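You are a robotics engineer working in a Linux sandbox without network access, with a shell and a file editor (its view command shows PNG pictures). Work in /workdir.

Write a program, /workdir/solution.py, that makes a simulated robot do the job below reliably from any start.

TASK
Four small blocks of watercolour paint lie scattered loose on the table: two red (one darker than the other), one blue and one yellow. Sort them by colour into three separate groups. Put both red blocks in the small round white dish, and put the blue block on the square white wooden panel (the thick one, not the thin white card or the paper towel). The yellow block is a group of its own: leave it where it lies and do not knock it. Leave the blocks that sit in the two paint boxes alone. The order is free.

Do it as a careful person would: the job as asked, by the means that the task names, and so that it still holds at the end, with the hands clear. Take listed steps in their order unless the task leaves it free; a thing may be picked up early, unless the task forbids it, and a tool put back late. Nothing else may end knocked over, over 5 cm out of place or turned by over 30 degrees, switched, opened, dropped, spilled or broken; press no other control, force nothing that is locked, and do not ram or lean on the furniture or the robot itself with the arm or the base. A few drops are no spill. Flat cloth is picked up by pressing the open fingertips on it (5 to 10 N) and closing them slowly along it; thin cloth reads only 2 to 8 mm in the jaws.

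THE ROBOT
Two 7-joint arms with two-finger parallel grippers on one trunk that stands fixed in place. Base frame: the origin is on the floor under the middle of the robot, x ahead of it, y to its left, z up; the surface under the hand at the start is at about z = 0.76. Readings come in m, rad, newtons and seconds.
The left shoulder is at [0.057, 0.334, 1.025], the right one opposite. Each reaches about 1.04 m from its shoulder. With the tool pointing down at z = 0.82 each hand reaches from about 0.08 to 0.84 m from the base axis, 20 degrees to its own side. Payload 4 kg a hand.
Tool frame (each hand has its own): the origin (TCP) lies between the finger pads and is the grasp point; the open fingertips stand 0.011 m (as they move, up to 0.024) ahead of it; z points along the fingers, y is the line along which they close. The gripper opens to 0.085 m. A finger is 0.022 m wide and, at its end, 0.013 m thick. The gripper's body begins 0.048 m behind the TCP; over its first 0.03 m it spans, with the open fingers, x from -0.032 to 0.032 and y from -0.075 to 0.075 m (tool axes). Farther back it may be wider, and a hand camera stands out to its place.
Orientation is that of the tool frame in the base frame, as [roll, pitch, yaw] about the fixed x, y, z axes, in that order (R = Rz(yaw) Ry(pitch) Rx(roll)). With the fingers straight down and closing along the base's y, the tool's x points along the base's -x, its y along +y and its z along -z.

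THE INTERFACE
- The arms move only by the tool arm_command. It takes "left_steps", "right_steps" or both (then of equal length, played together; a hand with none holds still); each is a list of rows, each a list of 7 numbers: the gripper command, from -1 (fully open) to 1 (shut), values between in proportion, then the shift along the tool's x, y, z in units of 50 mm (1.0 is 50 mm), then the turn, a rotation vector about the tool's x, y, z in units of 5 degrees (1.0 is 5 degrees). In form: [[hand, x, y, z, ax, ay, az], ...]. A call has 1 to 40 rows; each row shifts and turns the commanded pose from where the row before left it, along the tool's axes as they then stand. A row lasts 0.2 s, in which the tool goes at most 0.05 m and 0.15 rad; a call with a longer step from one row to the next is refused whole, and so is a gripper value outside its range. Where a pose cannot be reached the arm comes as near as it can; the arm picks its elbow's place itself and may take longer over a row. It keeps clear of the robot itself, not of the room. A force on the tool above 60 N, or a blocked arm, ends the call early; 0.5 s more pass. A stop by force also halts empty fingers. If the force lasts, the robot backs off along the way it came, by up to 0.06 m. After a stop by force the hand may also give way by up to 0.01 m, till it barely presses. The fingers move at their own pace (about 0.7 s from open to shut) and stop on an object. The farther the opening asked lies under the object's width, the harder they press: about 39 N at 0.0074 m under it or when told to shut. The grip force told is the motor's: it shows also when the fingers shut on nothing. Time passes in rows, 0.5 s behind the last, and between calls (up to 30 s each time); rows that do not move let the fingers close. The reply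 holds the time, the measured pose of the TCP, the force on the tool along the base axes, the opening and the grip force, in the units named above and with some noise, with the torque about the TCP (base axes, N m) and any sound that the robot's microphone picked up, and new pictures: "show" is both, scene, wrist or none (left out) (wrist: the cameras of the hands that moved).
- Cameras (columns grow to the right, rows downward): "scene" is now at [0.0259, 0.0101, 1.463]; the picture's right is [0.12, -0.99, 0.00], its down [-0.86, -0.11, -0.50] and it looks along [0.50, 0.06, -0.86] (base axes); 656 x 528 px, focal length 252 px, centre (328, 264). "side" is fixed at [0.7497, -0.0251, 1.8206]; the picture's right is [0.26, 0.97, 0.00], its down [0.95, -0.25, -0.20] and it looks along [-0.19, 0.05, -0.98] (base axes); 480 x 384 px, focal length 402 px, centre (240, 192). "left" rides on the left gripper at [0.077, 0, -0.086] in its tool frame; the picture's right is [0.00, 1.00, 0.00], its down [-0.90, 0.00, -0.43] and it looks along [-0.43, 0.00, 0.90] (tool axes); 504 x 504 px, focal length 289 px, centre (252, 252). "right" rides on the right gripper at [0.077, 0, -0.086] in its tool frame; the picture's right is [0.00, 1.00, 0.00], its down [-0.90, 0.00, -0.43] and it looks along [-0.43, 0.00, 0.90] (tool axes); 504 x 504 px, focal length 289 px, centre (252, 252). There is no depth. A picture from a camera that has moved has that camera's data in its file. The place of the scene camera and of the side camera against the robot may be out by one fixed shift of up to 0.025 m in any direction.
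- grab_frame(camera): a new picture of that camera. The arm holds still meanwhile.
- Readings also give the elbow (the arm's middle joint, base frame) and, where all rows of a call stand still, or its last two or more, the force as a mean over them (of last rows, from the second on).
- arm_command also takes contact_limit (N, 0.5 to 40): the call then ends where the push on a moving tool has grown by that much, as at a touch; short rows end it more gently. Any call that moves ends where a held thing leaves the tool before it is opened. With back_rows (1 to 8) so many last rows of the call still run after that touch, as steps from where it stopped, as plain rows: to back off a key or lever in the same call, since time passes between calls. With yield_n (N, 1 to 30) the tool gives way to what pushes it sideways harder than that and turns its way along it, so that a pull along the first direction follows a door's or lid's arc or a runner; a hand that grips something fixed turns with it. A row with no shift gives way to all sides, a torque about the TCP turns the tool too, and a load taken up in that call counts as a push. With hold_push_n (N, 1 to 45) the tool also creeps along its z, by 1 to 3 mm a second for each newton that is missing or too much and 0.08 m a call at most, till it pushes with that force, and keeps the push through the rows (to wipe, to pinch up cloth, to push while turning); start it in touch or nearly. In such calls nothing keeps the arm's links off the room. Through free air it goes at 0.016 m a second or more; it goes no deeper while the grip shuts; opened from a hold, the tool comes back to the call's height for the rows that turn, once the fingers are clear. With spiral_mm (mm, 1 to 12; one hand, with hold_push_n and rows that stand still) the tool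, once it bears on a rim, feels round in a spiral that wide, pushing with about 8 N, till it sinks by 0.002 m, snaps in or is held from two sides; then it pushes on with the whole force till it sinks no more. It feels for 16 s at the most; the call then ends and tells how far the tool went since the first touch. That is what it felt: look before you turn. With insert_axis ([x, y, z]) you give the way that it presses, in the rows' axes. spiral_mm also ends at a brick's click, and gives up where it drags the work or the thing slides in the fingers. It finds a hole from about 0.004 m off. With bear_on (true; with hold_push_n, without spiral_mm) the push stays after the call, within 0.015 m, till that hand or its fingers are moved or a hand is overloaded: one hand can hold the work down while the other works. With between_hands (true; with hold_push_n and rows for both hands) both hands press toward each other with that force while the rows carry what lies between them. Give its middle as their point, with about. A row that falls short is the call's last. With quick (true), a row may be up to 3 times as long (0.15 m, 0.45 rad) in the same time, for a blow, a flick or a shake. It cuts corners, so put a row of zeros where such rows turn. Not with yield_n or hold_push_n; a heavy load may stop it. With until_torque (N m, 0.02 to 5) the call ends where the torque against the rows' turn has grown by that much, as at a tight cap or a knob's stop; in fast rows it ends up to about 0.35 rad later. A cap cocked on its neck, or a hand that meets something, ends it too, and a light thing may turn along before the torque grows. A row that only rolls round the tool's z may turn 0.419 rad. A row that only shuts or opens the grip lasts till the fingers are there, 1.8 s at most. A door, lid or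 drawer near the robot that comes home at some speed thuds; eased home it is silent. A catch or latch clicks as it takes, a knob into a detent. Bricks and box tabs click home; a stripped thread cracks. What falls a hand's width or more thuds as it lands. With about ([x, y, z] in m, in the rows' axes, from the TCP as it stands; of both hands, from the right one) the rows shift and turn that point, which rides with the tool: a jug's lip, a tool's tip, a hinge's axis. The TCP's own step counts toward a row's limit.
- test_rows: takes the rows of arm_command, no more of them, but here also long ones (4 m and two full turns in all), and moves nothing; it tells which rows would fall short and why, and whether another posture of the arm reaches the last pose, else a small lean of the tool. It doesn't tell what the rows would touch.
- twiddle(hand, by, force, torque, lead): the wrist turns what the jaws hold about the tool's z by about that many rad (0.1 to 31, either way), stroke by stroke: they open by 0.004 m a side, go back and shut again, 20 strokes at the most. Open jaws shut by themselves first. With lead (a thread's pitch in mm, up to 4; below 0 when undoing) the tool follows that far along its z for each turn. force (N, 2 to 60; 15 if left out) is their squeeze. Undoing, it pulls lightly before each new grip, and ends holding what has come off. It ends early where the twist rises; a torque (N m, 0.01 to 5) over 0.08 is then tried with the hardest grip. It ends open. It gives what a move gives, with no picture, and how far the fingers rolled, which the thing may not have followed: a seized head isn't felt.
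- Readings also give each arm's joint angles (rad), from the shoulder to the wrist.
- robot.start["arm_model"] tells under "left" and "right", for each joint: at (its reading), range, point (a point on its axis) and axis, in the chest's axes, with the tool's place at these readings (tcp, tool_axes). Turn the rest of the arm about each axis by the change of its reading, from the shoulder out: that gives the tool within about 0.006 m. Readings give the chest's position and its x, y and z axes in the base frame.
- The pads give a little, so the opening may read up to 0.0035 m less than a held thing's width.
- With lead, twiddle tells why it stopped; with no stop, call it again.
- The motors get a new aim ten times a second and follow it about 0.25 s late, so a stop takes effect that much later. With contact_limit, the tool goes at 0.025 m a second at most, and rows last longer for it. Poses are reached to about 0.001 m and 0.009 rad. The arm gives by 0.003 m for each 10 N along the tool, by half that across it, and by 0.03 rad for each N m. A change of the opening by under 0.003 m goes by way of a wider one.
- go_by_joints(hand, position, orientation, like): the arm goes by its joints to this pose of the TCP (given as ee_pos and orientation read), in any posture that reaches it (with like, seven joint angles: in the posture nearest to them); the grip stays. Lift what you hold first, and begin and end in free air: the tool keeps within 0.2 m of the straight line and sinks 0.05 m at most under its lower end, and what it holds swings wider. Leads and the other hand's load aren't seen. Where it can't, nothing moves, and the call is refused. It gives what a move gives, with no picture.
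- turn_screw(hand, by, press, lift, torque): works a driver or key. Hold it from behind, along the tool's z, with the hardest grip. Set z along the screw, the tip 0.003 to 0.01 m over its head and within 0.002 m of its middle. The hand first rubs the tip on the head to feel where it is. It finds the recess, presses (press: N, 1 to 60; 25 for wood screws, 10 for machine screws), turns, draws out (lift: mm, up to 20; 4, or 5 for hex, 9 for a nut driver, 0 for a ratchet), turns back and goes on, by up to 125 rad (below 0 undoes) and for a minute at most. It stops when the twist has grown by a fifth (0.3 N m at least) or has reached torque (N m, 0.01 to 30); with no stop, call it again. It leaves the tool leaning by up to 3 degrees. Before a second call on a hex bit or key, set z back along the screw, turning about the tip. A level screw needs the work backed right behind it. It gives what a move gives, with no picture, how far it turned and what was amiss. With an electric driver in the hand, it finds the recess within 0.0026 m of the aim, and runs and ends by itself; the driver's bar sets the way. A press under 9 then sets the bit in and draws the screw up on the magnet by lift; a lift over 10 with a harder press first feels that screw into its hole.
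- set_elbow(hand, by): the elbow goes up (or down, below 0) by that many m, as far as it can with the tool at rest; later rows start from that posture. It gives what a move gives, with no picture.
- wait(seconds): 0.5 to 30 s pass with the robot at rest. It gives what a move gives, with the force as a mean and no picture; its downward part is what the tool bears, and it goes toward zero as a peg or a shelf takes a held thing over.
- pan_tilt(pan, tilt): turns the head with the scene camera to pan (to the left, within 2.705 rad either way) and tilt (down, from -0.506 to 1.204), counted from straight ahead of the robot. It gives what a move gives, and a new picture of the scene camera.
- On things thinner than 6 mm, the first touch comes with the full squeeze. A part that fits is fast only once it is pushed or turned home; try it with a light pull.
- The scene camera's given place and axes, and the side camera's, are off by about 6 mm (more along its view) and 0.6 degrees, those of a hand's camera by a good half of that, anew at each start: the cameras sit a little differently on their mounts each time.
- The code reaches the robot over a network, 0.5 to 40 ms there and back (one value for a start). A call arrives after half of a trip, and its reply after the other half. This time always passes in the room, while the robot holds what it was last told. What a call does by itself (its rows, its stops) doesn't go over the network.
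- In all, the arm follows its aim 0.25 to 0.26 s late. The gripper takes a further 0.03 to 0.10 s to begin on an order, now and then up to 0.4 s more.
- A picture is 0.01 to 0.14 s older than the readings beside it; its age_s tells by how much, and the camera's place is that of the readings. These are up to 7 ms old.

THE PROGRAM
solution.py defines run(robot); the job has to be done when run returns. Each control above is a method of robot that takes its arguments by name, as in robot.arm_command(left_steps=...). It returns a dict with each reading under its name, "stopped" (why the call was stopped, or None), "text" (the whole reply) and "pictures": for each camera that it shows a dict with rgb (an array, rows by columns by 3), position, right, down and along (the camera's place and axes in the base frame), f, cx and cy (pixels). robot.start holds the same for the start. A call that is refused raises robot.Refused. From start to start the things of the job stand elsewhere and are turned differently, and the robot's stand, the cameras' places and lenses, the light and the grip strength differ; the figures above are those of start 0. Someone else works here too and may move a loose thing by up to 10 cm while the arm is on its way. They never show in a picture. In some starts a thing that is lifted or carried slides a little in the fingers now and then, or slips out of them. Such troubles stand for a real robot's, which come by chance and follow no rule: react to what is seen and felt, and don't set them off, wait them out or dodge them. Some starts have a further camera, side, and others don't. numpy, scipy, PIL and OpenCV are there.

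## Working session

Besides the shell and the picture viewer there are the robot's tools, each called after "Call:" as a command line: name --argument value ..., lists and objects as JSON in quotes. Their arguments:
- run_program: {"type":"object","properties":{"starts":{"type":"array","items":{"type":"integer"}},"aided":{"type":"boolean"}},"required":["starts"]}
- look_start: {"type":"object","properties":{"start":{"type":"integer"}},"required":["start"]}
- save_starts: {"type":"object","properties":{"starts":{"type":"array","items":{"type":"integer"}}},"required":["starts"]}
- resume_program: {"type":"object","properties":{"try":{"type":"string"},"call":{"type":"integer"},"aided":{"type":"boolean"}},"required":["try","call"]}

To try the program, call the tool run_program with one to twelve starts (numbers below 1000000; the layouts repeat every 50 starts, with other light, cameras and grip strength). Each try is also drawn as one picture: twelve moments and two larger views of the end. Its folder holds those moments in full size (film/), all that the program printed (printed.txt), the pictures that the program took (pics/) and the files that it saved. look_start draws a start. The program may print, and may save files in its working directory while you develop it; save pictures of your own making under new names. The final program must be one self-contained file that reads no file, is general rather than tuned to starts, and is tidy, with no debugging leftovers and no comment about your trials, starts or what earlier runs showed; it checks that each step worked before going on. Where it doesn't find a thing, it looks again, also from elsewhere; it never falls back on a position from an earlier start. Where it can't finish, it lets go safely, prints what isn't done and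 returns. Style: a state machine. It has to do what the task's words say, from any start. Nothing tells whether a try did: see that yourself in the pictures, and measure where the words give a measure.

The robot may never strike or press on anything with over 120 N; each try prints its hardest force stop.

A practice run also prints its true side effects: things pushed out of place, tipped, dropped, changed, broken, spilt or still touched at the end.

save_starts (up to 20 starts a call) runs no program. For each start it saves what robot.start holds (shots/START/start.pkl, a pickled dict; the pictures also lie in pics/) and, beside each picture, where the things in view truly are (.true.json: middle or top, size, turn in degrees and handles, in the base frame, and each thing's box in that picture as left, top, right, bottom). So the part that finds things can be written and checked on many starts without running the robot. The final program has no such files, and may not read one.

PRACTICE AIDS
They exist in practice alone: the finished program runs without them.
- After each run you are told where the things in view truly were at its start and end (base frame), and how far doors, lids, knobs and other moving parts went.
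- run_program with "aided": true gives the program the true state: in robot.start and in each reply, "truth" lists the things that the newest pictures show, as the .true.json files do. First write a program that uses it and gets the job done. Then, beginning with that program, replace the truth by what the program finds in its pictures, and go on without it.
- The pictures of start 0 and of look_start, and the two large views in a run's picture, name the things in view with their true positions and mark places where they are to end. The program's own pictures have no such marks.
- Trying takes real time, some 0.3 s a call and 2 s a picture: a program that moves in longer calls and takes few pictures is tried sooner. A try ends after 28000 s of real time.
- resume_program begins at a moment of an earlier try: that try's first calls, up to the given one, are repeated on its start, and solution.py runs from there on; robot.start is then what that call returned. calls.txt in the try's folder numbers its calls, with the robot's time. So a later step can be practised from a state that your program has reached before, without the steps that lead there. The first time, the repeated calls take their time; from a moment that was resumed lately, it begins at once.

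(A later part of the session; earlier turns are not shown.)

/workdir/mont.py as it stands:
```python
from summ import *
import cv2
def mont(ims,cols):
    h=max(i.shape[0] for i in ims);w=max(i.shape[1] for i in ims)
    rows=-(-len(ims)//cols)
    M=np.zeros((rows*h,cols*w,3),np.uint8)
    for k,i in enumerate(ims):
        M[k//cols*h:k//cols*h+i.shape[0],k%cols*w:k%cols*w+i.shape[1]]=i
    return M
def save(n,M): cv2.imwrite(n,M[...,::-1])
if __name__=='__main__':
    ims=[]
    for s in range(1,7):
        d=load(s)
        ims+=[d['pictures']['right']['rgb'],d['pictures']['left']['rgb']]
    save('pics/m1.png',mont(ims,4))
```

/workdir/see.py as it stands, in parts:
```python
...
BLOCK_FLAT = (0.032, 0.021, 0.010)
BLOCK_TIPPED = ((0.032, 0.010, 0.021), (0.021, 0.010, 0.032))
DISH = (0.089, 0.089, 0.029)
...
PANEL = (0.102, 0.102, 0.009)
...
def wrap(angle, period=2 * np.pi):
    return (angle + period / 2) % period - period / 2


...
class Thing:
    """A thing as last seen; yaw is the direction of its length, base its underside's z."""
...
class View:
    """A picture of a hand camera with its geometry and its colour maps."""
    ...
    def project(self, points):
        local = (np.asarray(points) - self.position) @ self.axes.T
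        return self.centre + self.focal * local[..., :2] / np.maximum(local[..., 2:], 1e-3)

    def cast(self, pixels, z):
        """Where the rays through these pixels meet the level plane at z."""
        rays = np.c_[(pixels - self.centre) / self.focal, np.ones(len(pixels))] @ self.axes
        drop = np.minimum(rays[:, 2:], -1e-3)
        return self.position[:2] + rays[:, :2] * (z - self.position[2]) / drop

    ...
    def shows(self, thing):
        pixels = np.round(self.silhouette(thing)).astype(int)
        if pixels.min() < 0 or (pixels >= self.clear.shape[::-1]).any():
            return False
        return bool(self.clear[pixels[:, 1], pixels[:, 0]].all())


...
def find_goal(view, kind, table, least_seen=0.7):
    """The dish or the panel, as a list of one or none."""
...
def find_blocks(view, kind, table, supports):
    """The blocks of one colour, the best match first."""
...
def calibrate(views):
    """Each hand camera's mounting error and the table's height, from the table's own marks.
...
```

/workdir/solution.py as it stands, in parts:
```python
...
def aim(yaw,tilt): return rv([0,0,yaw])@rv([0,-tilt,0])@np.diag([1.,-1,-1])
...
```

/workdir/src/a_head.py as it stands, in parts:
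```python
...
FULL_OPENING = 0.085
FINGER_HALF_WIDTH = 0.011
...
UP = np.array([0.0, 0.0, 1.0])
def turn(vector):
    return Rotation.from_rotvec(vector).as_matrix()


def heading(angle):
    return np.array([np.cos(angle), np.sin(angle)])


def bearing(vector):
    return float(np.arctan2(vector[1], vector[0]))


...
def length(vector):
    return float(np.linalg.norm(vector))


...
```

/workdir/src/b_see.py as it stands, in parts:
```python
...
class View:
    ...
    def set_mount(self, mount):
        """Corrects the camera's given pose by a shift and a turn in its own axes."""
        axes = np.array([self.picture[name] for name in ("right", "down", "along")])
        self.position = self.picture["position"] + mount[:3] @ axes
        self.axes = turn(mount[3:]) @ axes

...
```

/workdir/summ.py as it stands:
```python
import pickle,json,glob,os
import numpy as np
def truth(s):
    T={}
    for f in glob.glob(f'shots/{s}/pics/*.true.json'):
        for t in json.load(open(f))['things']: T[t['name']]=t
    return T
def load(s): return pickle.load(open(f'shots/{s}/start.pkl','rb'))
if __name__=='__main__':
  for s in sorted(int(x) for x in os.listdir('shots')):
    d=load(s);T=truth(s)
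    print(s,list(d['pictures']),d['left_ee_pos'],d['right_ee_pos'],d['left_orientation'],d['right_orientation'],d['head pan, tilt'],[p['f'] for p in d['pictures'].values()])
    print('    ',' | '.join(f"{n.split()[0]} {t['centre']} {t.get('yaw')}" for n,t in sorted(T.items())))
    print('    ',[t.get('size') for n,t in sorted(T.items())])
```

```bash
cd /workdir; cat > t2.py <<'E'
from see import *
import pickle,time
np.set_printoptions(precision=4,suppress=True,linewidth=160)
S=pickle.load(open('runs/004_start0/shots.pkl','rb'))
V=[View(s['pic'],s['hand'],s['width']) for s in S]
for s,v in list(zip(S,V))[:10]:
    p,R=s['pose'];print(s['hand'],R.T@(v.position-p),(v.axes@R).ravel(),s['pic']['age_s'])
views=V[:8]
m,z=calibrate(views);print(m,z)
sift = cv2.SIFT_create(1500, contrastThreshold=0.008)
marks=[]
for i,view in enumerate(views):
    grey = cv2.cvtColor(view.picture["rgb"], cv2.COLOR_RGB2GRAY)
    points, looks = sift.detectAndCompute(grey, view.clear.astype(np.uint8))
    marks.append((i,view, np.array([point.pt for point in points]) - 0.25, looks))
for (i,one, pixels1, looks1), (j,two, pixels2, looks2) in itertools.combinations(marks, 2):
    matches = cv2.BFMatcher(cv2.NORM_L2, crossCheck=True).match(looks1, looks2)
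    first = pixels1[[match.queryIdx for match in matches]]
    second = pixels2[[match.trainIdx for match in matches]]
    d=(one.cast(first,z)-two.cast(second,z))*1000
    d=d[np.linalg.norm(d,axis=1)<30]
    if len(d)>8:
        md=np.median(d,0);print(i,j,len(d),md,np.median(np.abs(d-md),0))
E
python3 t2.py
```

```text
left [ 0.0763  0.0004 -0.0865] [-0.0008  1.      0.0013 -0.9025 -0.0001 -0.4307 -0.4307 -0.0016  0.9025] 0.116
left [ 0.0763 -0.0004 -0.0862] [-0.001   1.0001  0.0001 -0.9028 -0.0009 -0.4301 -0.43   -0.0004  0.9027] 0.101
left [ 0.0766  0.0003 -0.0862] [ 0.0007  1.      0.0002 -0.9023  0.0007 -0.4311 -0.4311  0.0001  0.9023] 0.114
left [ 0.0763 -0.0002 -0.0864] [-0.0016  1.     -0.0007 -0.902  -0.0018 -0.4318 -0.4318 -0.0001  0.902 ] 0.116
right [ 0.0771 -0.0013 -0.0873] [-0.0009  1.      0.002  -0.9024  0.     -0.4308 -0.4308 -0.0021  0.9024] 0.104
right [ 0.0777 -0.0004 -0.0871] [-0.0002  1.      0.0005 -0.9029  0.     -0.4297 -0.4297 -0.0005  0.9029] 0.105
right [ 0.0758 -0.0002 -0.0869] [-0.0004  1.      0.0001 -0.9019 -0.0002 -0.432  -0.4319 -0.0002  0.9019] 0.108
right [ 0.077  -0.0009 -0.0869] [-0.0013  1.      0.001  -0.9026 -0.0008 -0.4306 -0.4306 -0.0015  0.9026] 0.103
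left [ 0.0765  0.0003 -0.0862] [-0.0002  0.9999 -0.0006 -0.9021 -0.0005 -0.4315 -0.4315  0.0003  0.9021] 0.112
left [ 0.0768  0.0006 -0.0864] [-0.0017  1.      0.0001 -0.9022 -0.0016 -0.4315 -0.4315 -0.0008  0.9021] 0.106
{'left': array([ 0.0012,  0.0011, -0.0028, -0.0035,  0.0015,  0.0103]), 'right': array([-0.0046, -0.002 ,  0.0016,  0.0018, -0.0029, -0.0014])} 0.7609447924071673
0 1 210 [-0.1046  0.2254] [0.3835 0.3777]
0 2 170 [-0.3913  0.5747] [0.2463 0.4416]
0 3 191 [-0.0112 -1.463 ] [0.3607 0.6117]
0 4 356 [-0.2517 -1.7021] [0.5189 0.3641]
0 5 112 [ 0.4831 -0.6502] [0.4539 0.3049]
0 6 62 [ 0.8481 -0.0793] [0.2913 0.6215]
0 7 63 [0.1698 0.075 ] [0.1298 0.2214]
1 2 270 [-0.1577 -0.0197] [0.2082 0.1972]
1 3 142 [-0.0618 -2.3664] [0.2972 0.3358]
1 4 52 [-1.1868 -1.9262] [0.4048 0.6709]
2 3 200 [ 0.2744 -2.1721] [0.3244 0.2952]
3 4 12 [-1.2365 -0.3674] [0.4816 0.6828]
4 5 284 [-0.3418  1.0686] [0.2245 0.231 ]
4 6 247 [0.2426 0.9307] [0.3992 0.4488]
4 7 318 [-0.0877  0.652 ] [0.2474 0.3422]
5 6 317 [ 0.7073 -0.0691] [0.3523 0.4095]
5 7 222 [ 0.278 -0.406] [0.304 0.38 ]
6 7 267 [-0.3563 -0.3249] [0.2938 0.2818]
```

```bash
cd /workdir; cat > src/c_hand.py <<'E'
# ---------------------------------------------------------------- moving

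class StepFailed(Exception):
    """A move did not do what it should; the state machine recovers from it."""


def attitude(yaw, tilt):
    """Fingers down, the camera's side toward yaw, and the fingers leaning that way by tilt."""
    return turn(yaw * UP) @ turn([0, -tilt, 0]) @ np.diag([1.0, -1.0, -1.0])


def tip_length(opening):
    """How far the fingertips stand ahead of the TCP."""
    return 0.024 - 0.013 * (opening / FULL_OPENING) ** 2.7


def tool_pose(xy, z, yaw, tilt, opening):
    """The TCP's pose that has the pads' low part over xy and their lowest edge at z."""
    rotation = attitude(yaw, tilt)
    rise = FINGER_HALF_WIDTH * np.sin(tilt)
    tips = np.r_[xy + rise * heading(yaw), z + rise]
    return tips - tip_length(opening) * rotation[:, 2], rotation


class Hand:
    """One arm with its gripper and camera."""

    def __init__(self, robot, name):
        self.robot = robot
        self.name = name
        self.side = 1 if name == "left" else -1
        model = robot.start["arm_model"][name]
        shoulder, elbow, wrist = np.array(model["point"])[[1, 3, 5]]
        chest_axes = np.array(robot.start["chest axes"])
        self.shoulder = robot.start["chest position"] + shoulder @ chest_axes
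        self.reach = length(elbow - shoulder) + length(wrist - elbow) - 0.018
        self.wrist_to_tcp = length(model["tcp"] - wrist)
        self.mount = np.zeros(6)
        self.asked_opening = FULL_OPENING
        self._read(robot.start)
        self.aim = self.position, self.rotation

    def _read(self, reply):
        self.position = np.array(reply[f"{self.name}_ee_pos"])
        self.rotation = Rotation.from_euler("xyz", reply[f"{self.name}_orientation"]).as_matrix()
        self.opening = reply[f"{self.name}_gripper_width"]
        self.joints = list(reply[f"{self.name}_joint angles"])

    def _off(self, position, rotation):
        angle = Rotation.from_matrix(self.rotation.T @ rotation).magnitude()
        return length(self.position - position) > 0.004 or angle > 0.03

    def _run(self, steps, **options):
        grip = float(np.clip(1 - 2 * self.asked_opening / FULL_OPENING, -1, 1))
        rows = [[grip, *map(float, step)] for step in steps]
        reply = self.robot.arm_command(**{f"{self.name}_steps": rows}, **options)
        self._read(reply)
        return reply["stopped"]

    def _steps(self, position, rotation, shares):
        """Rows along the straight way from the present aim, each covering its share."""
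        start, axes = self.aim
        twist = Rotation.from_matrix(axes.T @ rotation).as_rotvec()
        steps = []
        for share in shares:
            steps.append([*(axes.T @ (position - start) * share / 0.05), *(np.degrees(twist * share) / 5)])
            axes = axes @ turn(twist * share)
        return steps

    def outward(self, xy):
        return bearing(xy - self.shoulder[:2])

    def _wrist(self, position, rotation):
        return position - self.wrist_to_tcp * rotation[:, 2] - self.shoulder

    def reaches(self, position, rotation):
        return length(self._wrist(position, rotation)) < self.reach

    def within_reach(self, position, rotation):
        """The pose, drawn level toward the shoulder as far as it must be."""
        wrist = self._wrist(position, rotation)
        excess = length(wrist[:2]) - np.sqrt(self.reach ** 2 - wrist[2] ** 2)
        return position - max(excess, 0) * np.r_[heading(bearing(wrist)), 0], rotation

    def move(self, position, rotation, speed=0.2):
        """Goes straight to a pose, easing in and out."""
        for _ in range(2):
            angle = Rotation.from_matrix(self.aim[1].T @ rotation).magnitude()
            rows = int(np.ceil(max(length(position - self.aim[0]) / (0.2 * speed), angle / 0.13, 1)))
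            pace = np.convolve(np.ones(rows), np.ones(3))
            steps = self._steps(position, rotation, pace / pace.sum())
            stopped = None
            while steps and not stopped:
                stopped, steps = self._run(steps[:40]), steps[40:]
            if not stopped and not self._off(position, rotation):
                self.aim = position, rotation
                return
            self.aim = self.position, self.rotation
            if stopped:
                raise StepFailed(f"the {self.name} arm was stopped: {stopped}")
        raise StepFailed(f"the {self.name} hand did not reach its pose")

    def rise(self, by, speed=0.1):
        self.move(*self.within_reach(self.aim[0] + by * UP, self.aim[1]), speed)

    def feel_down(self, by):
        """Sinks slowly until it touches something; tells whether it did."""
        position, rotation = self.aim[0] - by * UP, self.aim[1]
        rows = int(np.clip(by / 0.0012, 1, 40))
        stopped = self._run(self._steps(position, rotation, [1 / rows] * rows), contact_limit=3.0)
        self.aim = (self.position, self.rotation) if stopped else (position, rotation)
        return bool(stopped)

    def set_opening(self, opening):
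        self.asked_opening = opening
        self._run([[0] * 6])

    def take_posture(self, position, rotation):
        """Goes by the joints to a pose, with the wrist's roll near the middle of its range."""
        orientation = Rotation.from_matrix(rotation).as_euler("xyz").tolist()
        for like in ([-0.5, 0.4, -0.6, 1.7, 0.3, 1.0, 0.0], self.joints[:6] + [0.0], None):
            options = {"like": like} if like else {}
            try:
                self._read(self.robot.go_by_joints(hand=self.name, position=position.tolist(),
                                                   orientation=orientation, **options))
            except self.robot.Refused:
                continue
            self.aim = self.position, self.rotation
            if not self._off(position, rotation):
                return
        self.move(position, rotation)

    def park_pose(self):
        return np.array([0.45, 0.48 * self.side, 1.04]), attitude(0.0, 0.2)

    def photograph(self):
        """A picture taken once the arm has come to rest."""
        self._run([[0] * 6])
        picture = self.robot.grab_frame(camera=self.name)["pictures"][self.name]
        view = View(picture, self.name, self.opening)
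        view.set_mount(self.mount)
        return view


E
cat > src/gather.py <<'E'
import pickle
def run(robot):
    shots=[];T={}
    def upd(rep):
        for x in rep.get('truth') or []: T[x['name'].split()[0]]=x
    upd(robot.start)
    og=robot.grab_frame
    def gf(**k):
        r=og(**k);upd(r);return r
    robot.grab_frame=gf
    def pic(h,tag):
        v=h.photograph()
        print(h.name,tag,np.round((h.position-h.aim[0])*1000,1),round(Rotation.from_matrix(h.rotation.T@h.aim[1]).magnitude(),4),h.joints)
        shots.append(dict(tag=tag,hand=h.name,pic=v.picture,pose=(h.position,h.rotation),width=h.opening,truth=dict(T)))
    H=[Hand(robot,n) for n in('left','right')]
    for h in H:
        h.take_posture(*h.park_pose());print(h.joints)
    for h in H:
        for x,y,z,yaw,t in((0.47,0.15,1.06,0,0.55),(0.62,0.2,0.96,0.9,0.1),(0.62,0.3,0.96,-0.9,0.1),(0.47,0.45,1.06,0,0.55)):
            h.move(np.array([x,y*h.side,z]),attitude(yaw*h.side,t));pic(h,'survey')
        h.move(*h.park_pose())
    for h in H:
        for n in('scarlet','crimson','cobalt','mixing','white'):
            c=np.array(T[n]['centre'][:2])
            if c[1]*h.side<=0:continue
            yaw=h.outward(c)+np.random.uniform(-.8,.8);t=0.0 if length(c-h.shoulder[:2])<0.7 else 0.3
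            p,R=tool_pose(c,0.76,yaw,t,0.085)
            for d in(0.14,0.06):
                h.move(*h.within_reach(p-d*R[:,2],R));pic(h,n)
        h.move(*h.park_pose())
    pickle.dump(shots,open('shots.pkl','wb'))
E
cat src/a_head.py src/b_see.py src/c_hand.py src/gather.py > solution.py
```

```text
(no output)
```

Call:
run_program --starts '[7,14,23,28]' --aided true

```text
start 7: the program ran to its end; ended at 90 s after 61 calls; force stops 0; side effects: none; picture: runs/005_start7/film.png
truly, at the start (base frame, m): crimson paint pan middle [0.759, 0.113, 0.765], turned -98.0 degrees; mixing dish middle [0.728, 0.458, 0.775], turned 18.0 degrees; scarlet paint pan middle [0.73, -0.035, 0.765], turned 95.0 degrees; cobalt blue paint pan middle [0.698, 0.315, 0.765], turned 94.0 degrees; white painting panel middle [0.622, -0.097, 0.765], turned 141.0 degrees; lemon yellow paint pan middle [0.753, -0.089, 0.765], turned -88.0 degrees
truly, at the end (base frame, m): crimson paint pan middle [0.759, 0.113, 0.765], turned -98.0 degrees; mixing dish middle [0.728, 0.458, 0.775], turned 18.0 degrees; scarlet paint pan middle [0.73, -0.035, 0.765], turned 95.0 degrees; cobalt blue paint pan middle [0.698, 0.315, 0.765], turned 94.0 degrees; white painting panel middle [0.622, -0.097, 0.765], turned 141.0 degrees; lemon yellow paint pan middle [0.753, -0.089, 0.765], turned -88.0 degrees
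truly, parts that move: dryer filter lid turns from 0 (shut) to 110 (open) degrees: -0 at the start, -0 to -0 on the way, -0 at the end; ink pad lid turns from 0 (shut) to 125 (open) degrees: -0 at the start, -0 to -0 on the way, -0 at the end
[-0.763, 0.171, -0.396, 1.726, -0.003, 1.07, 0.377]
[-0.785, 0.173, -0.421, 1.73, -0.002, 1.066, 0.379]
left survey [-1.4  1.7  0.5] 0.0053 [-0.157, 0.077, -0.826, 1.916, 0.553, 0.791, -0.974]
left survey [-0.3 -0.3  1.9] 0.007 [-0.016, 0.737, -0.592, 1.173, 0.492, 1.325, -1.461]
left survey [ 0.1 -0.2  1.3] 0.0087 [-0.49, 0.846, -1.079, 1.262, 0.691, 1.333, 0.391]
left survey [-0.1 -0.1 -0.5] 0.005 [-1.89, 0.29, -1.696, 1.977, 0.23, 0.668, 0.129]
right survey [-0.1  0.9  2.4] 0.0057 [-0.161, 0.086, -0.833, 1.899, 0.543, 0.805, -0.962]
right survey [-0.8  0.5  1.5] 0.0023 [-0.002, 0.735, -0.565, 1.169, 0.478, 1.325, -1.456]
right survey [-0.6  0.9  1. ] 0.0051 [-0.49, 0.852, -1.084, 1.26, 0.696, 1.34, 0.384]
right survey [ 0.1  0.4 -0.6] 0.0098 [-1.888, 0.262, -1.669, 1.969, 0.173, 0.675, 0.183]
left crimson [0.4 0.1 3.5] 0.0083 [0.042, 0.934, -0.74, 1.075, 0.789, 1.091, -0.724]
left crimson [-0.3  0.3 -0.1] 0.0015 [0.068, 1.065, -0.684, 1.052, 0.846, 0.984, -0.747]
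left cobalt [-0.7  0.3 -1.2] 0.0065 [-0.265, 1.038, -0.888, 0.867, 0.742, 1.482, 0.129]
left cobalt [-0.1  0.3 -1.4] 0.0065 [-0.286, 1.122, -0.864, 0.979, 0.789, 1.323, 0.077]
left mixing [ 0.1  0.  -0.7] 0.0101 [-0.358, 1.131, -0.791, 0.557, 0.707, 1.59, -0.093]
left mixing [ 0.1 -0.5 -0.8] 0.0098 [-0.393, 1.189, -0.757, 0.712, 0.709, 1.405, -0.147]
right scarlet [-1.3  0.9  1.5] 0.0028 [0.134, 0.934, -0.757, 1.094, 0.792, 1.073, -0.653]
right scarlet [-0.8  1.7  1.5] 0.0028 [0.159, 1.068, -0.719, 1.061, 0.857, 0.977, -0.674]
right white [-1.1  0.9  1.8] 0.0077 [0.054, 0.956, -0.853, 1.037, 0.674, 1.395, -0.447]
right white [-0.5  2.   2.2] 0.0062 [0.058, 1.038, -0.796, 1.131, 0.705, 1.23, -0.485]

start 14: the program ran to its end; ended at 84 s after 60 calls; force stops 0; side effects: none; picture: runs/005_start14/film.png
truly, at the start (base frame, m): crimson paint pan middle [0.675, 0.208, 0.765], turned 56.0 degrees; mixing dish middle [0.771, 0.281, 0.775], turned 176.0 degrees; scarlet paint pan middle [0.804, -0.082, 0.765], turned -6.0 degrees; cobalt blue paint pan middle [0.832, -0.246, 0.765], turned -168.0 degrees; white painting panel middle [0.66, -0.157, 0.765], turned 26.0 degrees; lemon yellow paint pan middle [0.626, 0.061, 0.765], turned -40.0 degrees
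truly, at the end (base frame, m): crimson paint pan middle [0.675, 0.208, 0.765], turned 56.0 degrees; mixing dish middle [0.771, 0.281, 0.775], turned 176.0 degrees; scarlet paint pan middle [0.804, -0.082, 0.765], turned -6.0 degrees; cobalt blue paint pan middle [0.832, -0.246, 0.765], turned -168.0 degrees; white painting panel middle [0.66, -0.157, 0.765], turned 26.0 degrees; lemon yellow paint pan middle [0.626, 0.061, 0.765], turned -40.0 degrees
truly, parts that move: ink pad lid turns from 0 (shut) to 125 (open) degrees: -0 at the start, -0 to -0 on the way, -0 at the end
[-0.838, 0.18, -0.483, 1.723, 0.014, 1.073, 0.358]
[-0.787, 0.173, -0.421, 1.728, 0.0, 1.07, 0.379]
left survey [-0.1  1.4  0.1] 0.0004 [-0.209, 0.091, -0.887, 1.908, 0.567, 0.801, -0.983]
left survey [-0.5  0.5  0.9] 0.0064 [-0.007, 0.735, -0.576, 1.175, 0.487, 1.321, -1.454]
left survey [-0.8  0.4  0.5] 0.0057 [-0.492, 0.852, -1.084, 1.26, 0.695, 1.34, 0.387]
left survey [ 0.   1.8 -0.7] 0.0068 [-1.881, 0.298, -1.691, 1.974, 0.246, 0.672, 0.12]
right survey [0.1 0.2 1.9] 0.0044 [-0.168, 0.087, -0.843, 1.901, 0.557, 0.806, -0.979]
right survey [0.4 0.  0.9] 0.0021 [-0.003, 0.737, -0.572, 1.169, 0.485, 1.325, -1.459]
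right survey [ 0.7 -0.1  0. ] 0.0066 [-0.487, 0.852, -1.075, 1.255, 0.689, 1.34, 0.387]
right survey [-0.3 -0.2 -0.7] 0.0074 [-1.911, 0.255, -1.677, 1.976, 0.15, 0.663, 0.208]
left crimson [-0.8 -1.1  0.8] 0.0065 [-0.136, 1.038, -0.977, 0.929, 0.799, 1.484, 0.382]
left crimson [-0.4 -0.8 -0.5] 0.0055 [-0.154, 1.129, -0.946, 1.033, 0.853, 1.333, 0.33]
left mixing [-1.3 -0.1  1. ] 0.0052 [-0.394, 0.962, -0.941, 1.173, 0.794, 1.049, -0.162]
left mixing [-0.2 -1.1 -0.4] 0.0052 [-0.335, 1.082, -0.857, 1.148, 0.841, 0.934, -0.182]
right scarlet [-0.4 -0.2  1.6] 0.0085 [0.199, 1.065, -0.66, 0.73, 0.761, 1.237, -0.728]
right scarlet [-1.1 -0.2  2. ] 0.0082 [0.202, 1.19, -0.646, 0.693, 0.799, 1.145, -0.726]
right cobalt [0.2 0.7 1. ] 0.0059 [-0.117, 1.033, -0.737, 0.85, 0.747, 1.154, -0.447]
right cobalt [1.9 2.3 1.4] 0.0068 [-0.094, 1.171, -0.723, 0.791, 0.801, 1.073, -0.449]
right white [1.3 0.9 1. ] 0.0098 [-0.014, 0.991, -0.81, 0.927, 0.649, 1.435, -0.478]
right white [1.4 1.7 1.2] 0.0098 [-0.026, 1.072, -0.778, 1.037, 0.693, 1.269, -0.524]

start 23: the program ran to its end; ended at 88 s after 60 calls; force stops 0; side effects: none; picture: runs/005_start23/film.png
truly, at the start (base frame, m): crimson paint pan middle [0.663, -0.05, 0.765], turned -46.0 degrees; mixing dish middle [0.827, 0.112, 0.775], turned 0.0 degrees; scarlet paint pan middle [0.689, -0.453, 0.765], turned 45.0 degrees; cobalt blue paint pan middle [0.782, 0.028, 0.765], turned 86.0 degrees; white painting panel middle [0.79, -0.607, 0.765], turned -61.0 degrees; lemon yellow paint pan middle [0.775, -0.18, 0.765], turned 129.0 degrees
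truly, at the end (base frame, m): crimson paint pan middle [0.663, -0.05, 0.765], turned -46.0 degrees; mixing dish middle [0.827, 0.112, 0.775], turned 0.0 degrees; scarlet paint pan middle [0.689, -0.453, 0.765], turned 45.0 degrees; cobalt blue paint pan middle [0.782, 0.028, 0.765], turned 86.0 degrees; white painting panel middle [0.79, -0.607, 0.765], turned -61.0 degrees; lemon yellow paint pan middle [0.775, -0.18, 0.765], turned 129.0 degrees
truly, parts that move: dryer filter lid turns from 0 (shut) to 110 (open) degrees: -0 at the start, -0 to -0 on the way, -0 at the end
[-0.803, 0.176, -0.44, 1.726, 0.0, 1.07, 0.379]
[-0.77, 0.173, -0.403, 1.724, -0.005, 1.075, 0.38]
left survey [ 0.8 -0.3 -0.5] 0.0037 [-0.166, 0.093, -0.845, 1.906, 0.565, 0.801, -0.986]
left survey [-0.1  0.6 -0.6] 0.0023 [-0.003, 0.738, -0.571, 1.171, 0.485, 1.323, -1.461]
left survey [ 0.8 -0.3 -0.4] 0.0062 [-0.48, 0.843, -1.056, 1.258, 0.679, 1.33, 0.391]
left survey [-0.8 -0.9 -0.3] 0.0044 [-1.923, 0.244, -1.689, 1.977, 0.147, 0.661, 0.209]
right survey [-0.7 -1.3 -0.6] 0.0039 [-0.15, 0.08, -0.82, 1.915, 0.555, 0.792, -0.972]
right survey [ 0.2 -0.5  0.3] 0.0045 [0.0, 0.733, -0.56, 1.171, 0.476, 1.319, -1.447]
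right survey [-0.1 -1.2  0.6] 0.0055 [-0.489, 0.845, -1.072, 1.264, 0.689, 1.332, 0.389]
right survey [ 1.6 -0.1 -0.7] 0.0056 [-1.888, 0.264, -1.672, 1.974, 0.182, 0.661, 0.18]
left cobalt [ 0.  -0.5  1.7] 0.0043 [0.094, 1.091, -0.873, 0.778, 0.761, 1.199, -0.04]
left cobalt [-0.1  0.9  0.8] 0.0043 [0.124, 1.22, -0.855, 0.738, 0.813, 1.108, -0.042]
left mixing [ 0.5 -0.4  1.3] 0.0043 [0.04, 1.105, -0.806, 0.702, 0.752, 1.215, -0.176]
left mixing [-0.4 -1.   1.9] 0.0043 [0.07, 1.236, -0.791, 0.646, 0.792, 1.134, -0.171]
right scarlet [ 0.8 -1.6  0.3] 0.0084 [-0.442, 1.009, -0.74, 0.843, 0.614, 1.452, -0.422]
right scarlet [ 1.  -0.1  0.6] 0.0084 [-0.45, 1.079, -0.695, 0.962, 0.632, 1.276, -0.461]
right crimson [ 1.  -0.2  1. ] 0.0022 [0.229, 1.093, -0.794, 0.658, 0.684, 1.553, -0.407]
right crimson [0.9 0.  1.5] 0.0022 [0.195, 1.161, -0.785, 0.799, 0.719, 1.382, -0.463]
right white [-0.3 -0.1 -0.3] 0.0076 [-0.578, 1.03, -0.681, 0.833, 0.679, 1.138, -0.372]
right white [ 0.9  1.6 -1.2] 0.0076 [-0.553, 1.164, -0.654, 0.78, 0.717, 1.051, -0.374]

start 28: the program ran to its end; ended at 83 s after 60 calls; force stops 0; side effects: none; picture: runs/005_start28/film.png
truly, at the start (base frame, m): crimson paint pan middle [0.729, 0.146, 0.765], turned 83.0 degrees; mixing dish middle [0.618, 0.101, 0.775], turned -79.0 degrees; scarlet paint pan middle [0.692, -0.173, 0.765], turned 82.0 degrees; cobalt blue paint pan middle [0.779, -0.168, 0.765], turned 21.0 degrees; white painting panel middle [0.63, -0.416, 0.765], turned -26.0 degrees; lemon yellow paint pan middle [0.76, -0.02, 0.765], turned 73.0 degrees
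truly, at the end (base frame, m): crimson paint pan middle [0.729, 0.146, 0.765], turned 83.0 degrees; mixing dish middle [0.618, 0.101, 0.775], turned -79.0 degrees; scarlet paint pan middle [0.692, -0.173, 0.765], turned 82.0 degrees; cobalt blue paint pan middle [0.779, -0.168, 0.765], turned 21.0 degrees; white painting panel middle [0.63, -0.416, 0.765], turned -26.0 degrees; lemon yellow paint pan middle [0.76, -0.02, 0.765], turned 73.0 degrees
truly, parts that move: ink pad lid turns from 0 (shut) to 125 (open) degrees: -0 at the start, -0 to -0 on the way, -0 at the end; dryer filter lid turns from 0 (shut) to 110 (open) degrees: -0 at the start, -0 to -0 on the way, -0 at the end
[-0.815, 0.176, -0.449, 1.726, -0.003, 1.068, 0.382]
[-0.826, 0.18, -0.468, 1.723, 0.009, 1.073, 0.365]
left survey [-0.2  1.4  0.6] 0.0136 [-0.175, 0.096, -0.857, 1.897, 0.564, 0.822, -0.984]
left survey [-1.7  1.7 -1.1] 0.0029 [-0.005, 0.735, -0.571, 1.18, 0.487, 1.319, -1.463]
left survey [-1.1  1.6 -1.9] 0.0092 [-0.487, 0.852, -1.072, 1.26, 0.693, 1.339, 0.38]
left survey [-1.1  1.1 -0.1] 0.0087 [-1.908, 0.253, -1.679, 1.97, 0.166, 0.674, 0.194]
right survey [-0.7 -0.3 -1.4] 0.006 [-0.197, 0.089, -0.878, 1.916, 0.574, 0.794, -0.991]
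right survey [-3.9  0.2 -0.6] 0.0064 [-0.003, 0.728, -0.571, 1.189, 0.483, 1.314, -1.459]
right survey [-1.1  0.5 -0.5] 0.0068 [-0.492, 0.852, -1.084, 1.265, 0.698, 1.337, 0.386]
right survey [ 1.3 -1.2 -1.7] 0.0056 [-1.857, 0.309, -1.684, 1.972, 0.281, 0.675, 0.086]
left crimson [-0.7 -0.9 -2.4] 0.0085 [0.127, 1.19, -0.873, 0.429, 0.791, 1.667, 0.34]
left crimson [-0.4  1.2 -0.9] 0.0033 [0.08, 1.262, -0.885, 0.572, 0.831, 1.503, 0.279]
left mixing [ 2.   1.4 -1.4] 0.0083 [0.017, 0.997, -0.96, 1.035, 0.764, 1.44, 0.077]
left mixing [-0.4  1.1 -3.3] 0.0066 [0.007, 1.08, -0.916, 1.152, 0.819, 1.271, 0.017]
right scarlet [-0.9  1.6  1. ] 0.0063 [-0.014, 1.075, -0.895, 0.766, 0.757, 1.532, 0.065]
right scarlet [-1.2  2.  -1.3] 0.0063 [-0.044, 1.155, -0.88, 0.897, 0.803, 1.365, 0.005]
right cobalt [-2.9  2.4 -0.5] 0.0061 [-0.037, 0.951, -0.764, 1.066, 0.826, 1.101, -0.724]
right cobalt [-2.3  2.5 -0.8] 0.0061 [-0.017, 1.084, -0.728, 1.035, 0.89, 1.005, -0.744]
right white [-2.2  1.6 -0.1] 0.0062 [-0.534, 0.89, -0.852, 1.192, 0.648, 1.326, -0.386]
right white [-1.8  2.1 -2.2] 0.0062 [-0.527, 0.983, -0.799, 1.293, 0.71, 1.154, -0.44]
```

```bash
cd /workdir; cat > t1.py <<'E'
from see import *
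import pickle,time,sys,glob
np.set_printoptions(precision=1,suppress=True,linewidth=170)
N={'red':['scarlet','crimson'],'blue':['cobalt'],'yellow':['lemon'],'dish':['mixing'],'panel':['white']}
for f in sorted(glob.glob('runs/005_*/shots.pkl')):
    S=pickle.load(open(f,'rb'));print(f)
    V=[View(s['pic'],s['hand'],s['width']) for s in S]
    for idx in([0,1,3,4,5,7],[0,2,3,4,6,7],[0,1,2,3,4,5,6,7],list(range(len(V)))):
        t=time.time();m,z=calibrate([V[i] for i in idx]);print(m['left']*1000,m['right']*1000,round(z,4),round(time.time()-t,1))
E
OMP_NUM_THREADS=1 python3 t1.py
```

```text
runs/005_start14/shots.pkl
[-3.9  1.6 -2.7 -5.7 -2.3  0.2] [ 3.8  1.3  7.6  0.6 -0.5  2. ] 0.7616 3.1
[-4.3  0.7  0.9 -4.8 -3.2 -0.5] [ 3.6  1.2 11.2  0.4 -1.1  1.5] 0.7581 2.9
[-2.9  1.7 -0.7 -6.2 -1.5  1.1] [ 2.6  1.   9.3  0.7 -1.8  1.1] 0.7601 3.9
[-3.4  1.6 -0.4 -6.4 -2.4  1. ] [ 3.   1.2  8.9  0.4 -1.2  2.1] 0.7603 13.6
runs/005_start23/shots.pkl
[ 0.1  1.1 -0.2 -3.7  1.   2.3] [-0.4  4.3 -1.3 -3.9 -7.1  3. ] 0.7615 2.0
[ 0.4  0.9  2.8 -3.7  1.2  2.5] [ 0.1  3.7  1.6 -3.5 -6.9  3.3] 0.7586 2.1
[ 1.1  1.4  1.4 -4.7  1.8  3. ] [-0.9  4.  -0.  -3.8 -7.8  2.6] 0.7604 3.1
[ 0.7  1.7  1.5 -5.2  1.1  2.8] [-0.8  4.  -0.2 -3.7 -7.4  2.6] 0.7607 11.4
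runs/005_start28/shots.pkl
[ 5.2  3.9 -3.1  2.   5.4  2.1] [ 1.   4.2 -0.3  1.7 -0.8 -1.5] 0.7593 2.3
[ 5.   3.7 -5.   2.5  4.9  1.8] [ 1.3  4.1 -2.3  2.2 -0.8 -1.4] 0.7611 2.1
[ 4.6  4.3 -4.2  1.5  4.7  1.6] [ 1.5  4.2 -1.5  2.1 -0.6 -1.2] 0.7602 3.3
[ 4.8  4.2 -4.4  1.6  4.9  1.8] [ 1.5  4.4 -1.3  1.3 -0.7 -1.5] 0.7603 11.9
runs/005_start7/shots.pkl
[ 1.2 -1.7 -2.1  6.7 -1.6 -3.1] [ 2.7 -0.1  2.6  0.3  6.9  1.3] 0.7589 2.4
[ 0.8 -1.1 -5.   6.8 -3.  -3.9] [ 2.5  0.5 -0.5  0.3  5.6  0.6] 0.7618 2.0
[-0.1 -0.8 -3.4  5.9 -3.4 -4. ] [ 3.6 -0.5  0.9  1.5  7.4  2. ] 0.7601 3.4
[ 0.4 -1.4 -3.4  7.2 -2.6 -2.9] [ 2.7 -0.2  1.2  0.6  6.2  2.1] 0.7599 10.6
```

```bash
cd /workdir; cat > t1.py <<'E'
from see import *
import see,pickle,time,sys,glob
cv2.setNumThreads(1)
np.set_printoptions(precision=1,suppress=True,linewidth=170)
N={'red':['scarlet','crimson'],'blue':['cobalt'],'yellow':['lemon'],'dish':['mixing'],'panel':['white']}
see.BLOCK_QUALITY=0.4;see.GOAL_QUALITY=0.5
E={}
for f in sorted(glob.glob(sys.argv[1])):
    S=pickle.load(open(f,'rb'));print(f)
    V=[View(s['pic'],s['hand'],s['width']) for s in S]
    m,z=calibrate(V[:8])
    for i,(s,v) in enumerate(zip(S,V)):
        v.set_mount(m[s['hand']]);t0=time.time()
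        sup=find_goal(v,'dish',z)+find_goal(v,'panel',z)
        got=set()
        for t in sup+[b for k in('red','blue','yellow') for b in find_blocks(v,k,z,[x for x in sup if x.quality>.75])]:
            n=min(N[t.kind],key=lambda n:length(np.array(s['truth'][n]['centre'][:2])-t.xy));tr=s['truth'][n]
            e=length(t.xy-tr['centre'][:2])*1000;a=abs(wrap(np.degrees(t.yaw)-tr['yaw']-90,90 if t.kind=='panel' else 180)) if t.kind!='dish' else 0
            if e<15: got.add(n);E.setdefault((t.kind,s['tag']=='survey'),[]).append((e,a,t.quality*100))
            if e>3 or a>6 or t.size in BLOCK_TIPPED or t.quality<.7: print('  ',i,s['tag'],'FALSE' if e>15 else '',t.kind,t.xy*100,f'e{e:.1f} a{a:.0f} q{t.quality:.2f}',t.size in BLOCK_TIPPED)
        for k,ns in N.items():
            for n in ns:
                tr=s['truth'][n];th=Thing(k,np.array(tr['centre'][:2]),np.radians(tr['yaw']+90),{'dish':DISH,'panel':PANEL}.get(k,BLOCK_FLAT),z)
                if n not in got and v.shows(th): print('  ',i,s['tag'],'MISS',n)
        E.setdefault('t',[]).append([time.time()-t0])
for k,v in E.items(): v=np.array(v);print(k,len(v),v.mean(0),v.min(0),v.max(0))
E
OMP_NUM_THREADS=1 python3 t1.py 'runs/005_*/shots.pkl'
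```

```text
runs/005_start14/shots.pkl
   0 survey  panel [ 66.2 -16.1] e4.5 a1 q0.92 False
   2 survey FALSE panel [78.1 28.2] e455.4 a44 q0.62 False
   3 survey FALSE panel [78.7 27. ] e445.5 a22 q0.65 False
   4 survey  yellow [62.5  6.2] e1.6 a7 q0.78 False
   7 survey  panel [ 66.1 -15.3] e4.1 a2 q0.94 False
   7 survey  blue [ 83.3 -24.4] e2.2 a3 q0.69 False
   8 crimson FALSE panel [77.3 29.9] e469.8 a29 q0.68 False
   8 crimson  yellow [62.4  6.1] e2.2 a5 q0.57 False
   9 crimson  red [67.4 20.8] e1.1 a5 q0.49 False
   10 mixing FALSE panel [76.9 28. ] e450.4 a19 q0.62 False
   11 mixing FALSE panel [76.6 28.1] e450.6 a19 q0.57 False
runs/005_start23/shots.pkl
   0 survey  dish [82.5 11.2] e2.0 a0 q0.62 False
   0 survey FALSE panel [84.6 11.7] e726.2 a19 q0.62 False
   3 survey  dish [82.7 11.4] e2.0 a0 q0.65 False
   4 survey  dish [82.7 11.2] e0.0 a0 q0.69 False
   4 survey FALSE panel [84.4 12.7] e736.0 a13 q0.63 False
   4 survey  yellow [ 77.5 -18. ] e0.4 a6 q0.69 False
   7 survey  yellow [ 77.6 -18.1] e0.8 a3 q0.66 False
   8 cobalt FALSE panel [82.7 12.3] e730.9 a5 q0.72 False
   10 mixing FALSE panel [82.6 11.3] e720.9 a5 q0.67 False
   10 mixing FALSE red [93.9  8.7] e308.1 a67 q0.47 False
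   11 mixing FALSE panel [82.3 11.4] e721.8 a16 q0.64 False
   11 mixing FALSE blue [91.7  4.4] e135.8 a53 q0.47 False
runs/005_start28/shots.pkl
   0 survey FALSE panel [62.6  9.8] e514.0 a16 q0.66 False
   0 survey  red [73.  14.5] e2.0 a4 q0.69 False
   0 survey  blue [ 78.1 -17. ] e2.3 a9 q0.81 False
   0 survey  yellow [76.  -2.1] e0.8 a4 q0.58 False
   1 survey FALSE panel [61.7  8.4] e500.2 a11 q0.54 False
   2 survey  dish [61.7 10.4] e3.2 a0 q0.92 False
   3 survey FALSE dish [41.6 50.4] e450.8 a0 q0.53 False
   3 survey  red [73.1 14.4] e2.4 a8 q0.69 False
   4 survey  panel [ 63.2 -41.9] e3.6 a1 q0.92 False
   4 survey  yellow [75.9 -2.4] e4.1 a41 q0.60 False
   6 survey  panel [ 62.9 -41.9] e3.2 a1 q0.95 False
   8 crimson  dish [62.1 10.1] e3.0 a0 q0.91 False
   9 crimson  red [73.  14.6] e1.0 a2 q0.55 False
   10 mixing FALSE panel [61.4 10.7] e523.2 a8 q0.56 False
   11 mixing FALSE panel [61.2 11.1] e527.3 a44 q0.65 False
   14 cobalt  yellow [76.1 -2.1] e1.1 a8 q0.78 False
runs/005_start7/shots.pkl
   3 survey FALSE panel [74.6 46.2] e572.6 a36 q0.64 False
   3 survey  red [76.  11.3] e0.9 a7 q0.80 False
   3 survey FALSE red [90.2 18.7] e161.1 a50 q0.45 False
   4 survey  red [75.9 11.2] e0.9 a11 q0.73 False
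   4 survey  yellow [75.4 -8.9] e1.0 a10 q0.63 False
   7 survey  yellow [75.5 -8.9] e1.6 a7 q0.69 False
   10 cobalt  dish [73.1 45.5] e4.2 a0 q0.88 False
   12 mixing FALSE panel [72.1 45.8] e563.8 a6 q0.64 False
   13 mixing FALSE panel [71.6 45.9] e563.9 a15 q0.74 False
('dish', True) 13 [ 1.4  0.  79.1] [ 0.   0.  62.5] [ 3.2  0.  95.3]
('panel', True) 13 [ 2.3  0.8 93.1] [ 0.   0.  85.7] [ 4.5  2.  97.1]
('red', True) 27 [ 1.2  2.6 81.1] [ 0.4  0.  69.1] [ 2.4 11.  90.6]
('yellow', True) 13 [ 1.2  6.6 72.8] [ 0.   0.  57.8] [ 4.1 41.  84.6]
t 72 [2.1] [0.1] [9.3]
('blue', True) 13 [ 1.4  2.1 85.3] [ 0.6  0.  69.1] [ 2.3  9.  93.1]
('dish', False) 12 [ 1.6  0.  89.1] [ 1.   0.  82.9] [ 4.2  0.  93.3]
('red', False) 23 [ 1.1  1.4 81.9] [ 0.   0.  49.2] [ 2.   5.  91.4]
('yellow', False) 7 [ 1.1  2.3 81. ] [ 0.2  0.  57.3] [ 2.2  8.  89.4]
('blue', False) 13 [ 1.   0.7 91.2] [ 0.2  0.  81.2] [ 1.7  4.  95.2]
('panel', False) 9 [ 1.1  0.8 96.4] [ 0.  0. 95.] [ 2.2  2.  97.7]
```

```bash
cd /workdir; cat > t3.py <<'E'
from see import *
from mont import *
import sys
def crops(items):
  cols=[]
  for f,i,n,k in items:
    s=pickle.load(open(f'runs/{f}/shots.pkl','rb'))[i];v=View(s['pic'],s['hand'],s['width'])
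    u,w=v.project(s['truth'][n]['centre']).astype(int);r=60 if k in('dish','panel') else (24 if s['tag']=='survey' else 45)
    def c(im):
        if im.ndim==2: im=np.dstack([(im*255).astype(np.uint8)]*3)
        return cv2.resize(cv2.getRectSubPix(im,(2*r,2*r),(float(u),float(w))),(180,180))
    cols.append(np.vstack([c(v.picture['rgb']),c(v.colour[k]),c(v.unlike_table)]))
  save('pics/m6.png',np.hstack(cols))
if __name__=='__main__':
  crops([('005_start14',9,'crimson','red'),('005_start14',8,'lemon','yellow'),('005_start14',7,'cobalt','blue'),('005_start23',0,'mixing','dish'),('005_start23',3,'mixing','dish'),('005_start28',9,'crimson','red'),('005_start28',4,'lemon','yellow'),('005_start7',4,'crimson','red'),('005_start7',10,'mixing','dish'),('005_start14',0,'white','panel')])
E
python3 t3.py
```

```text
(no output)
```

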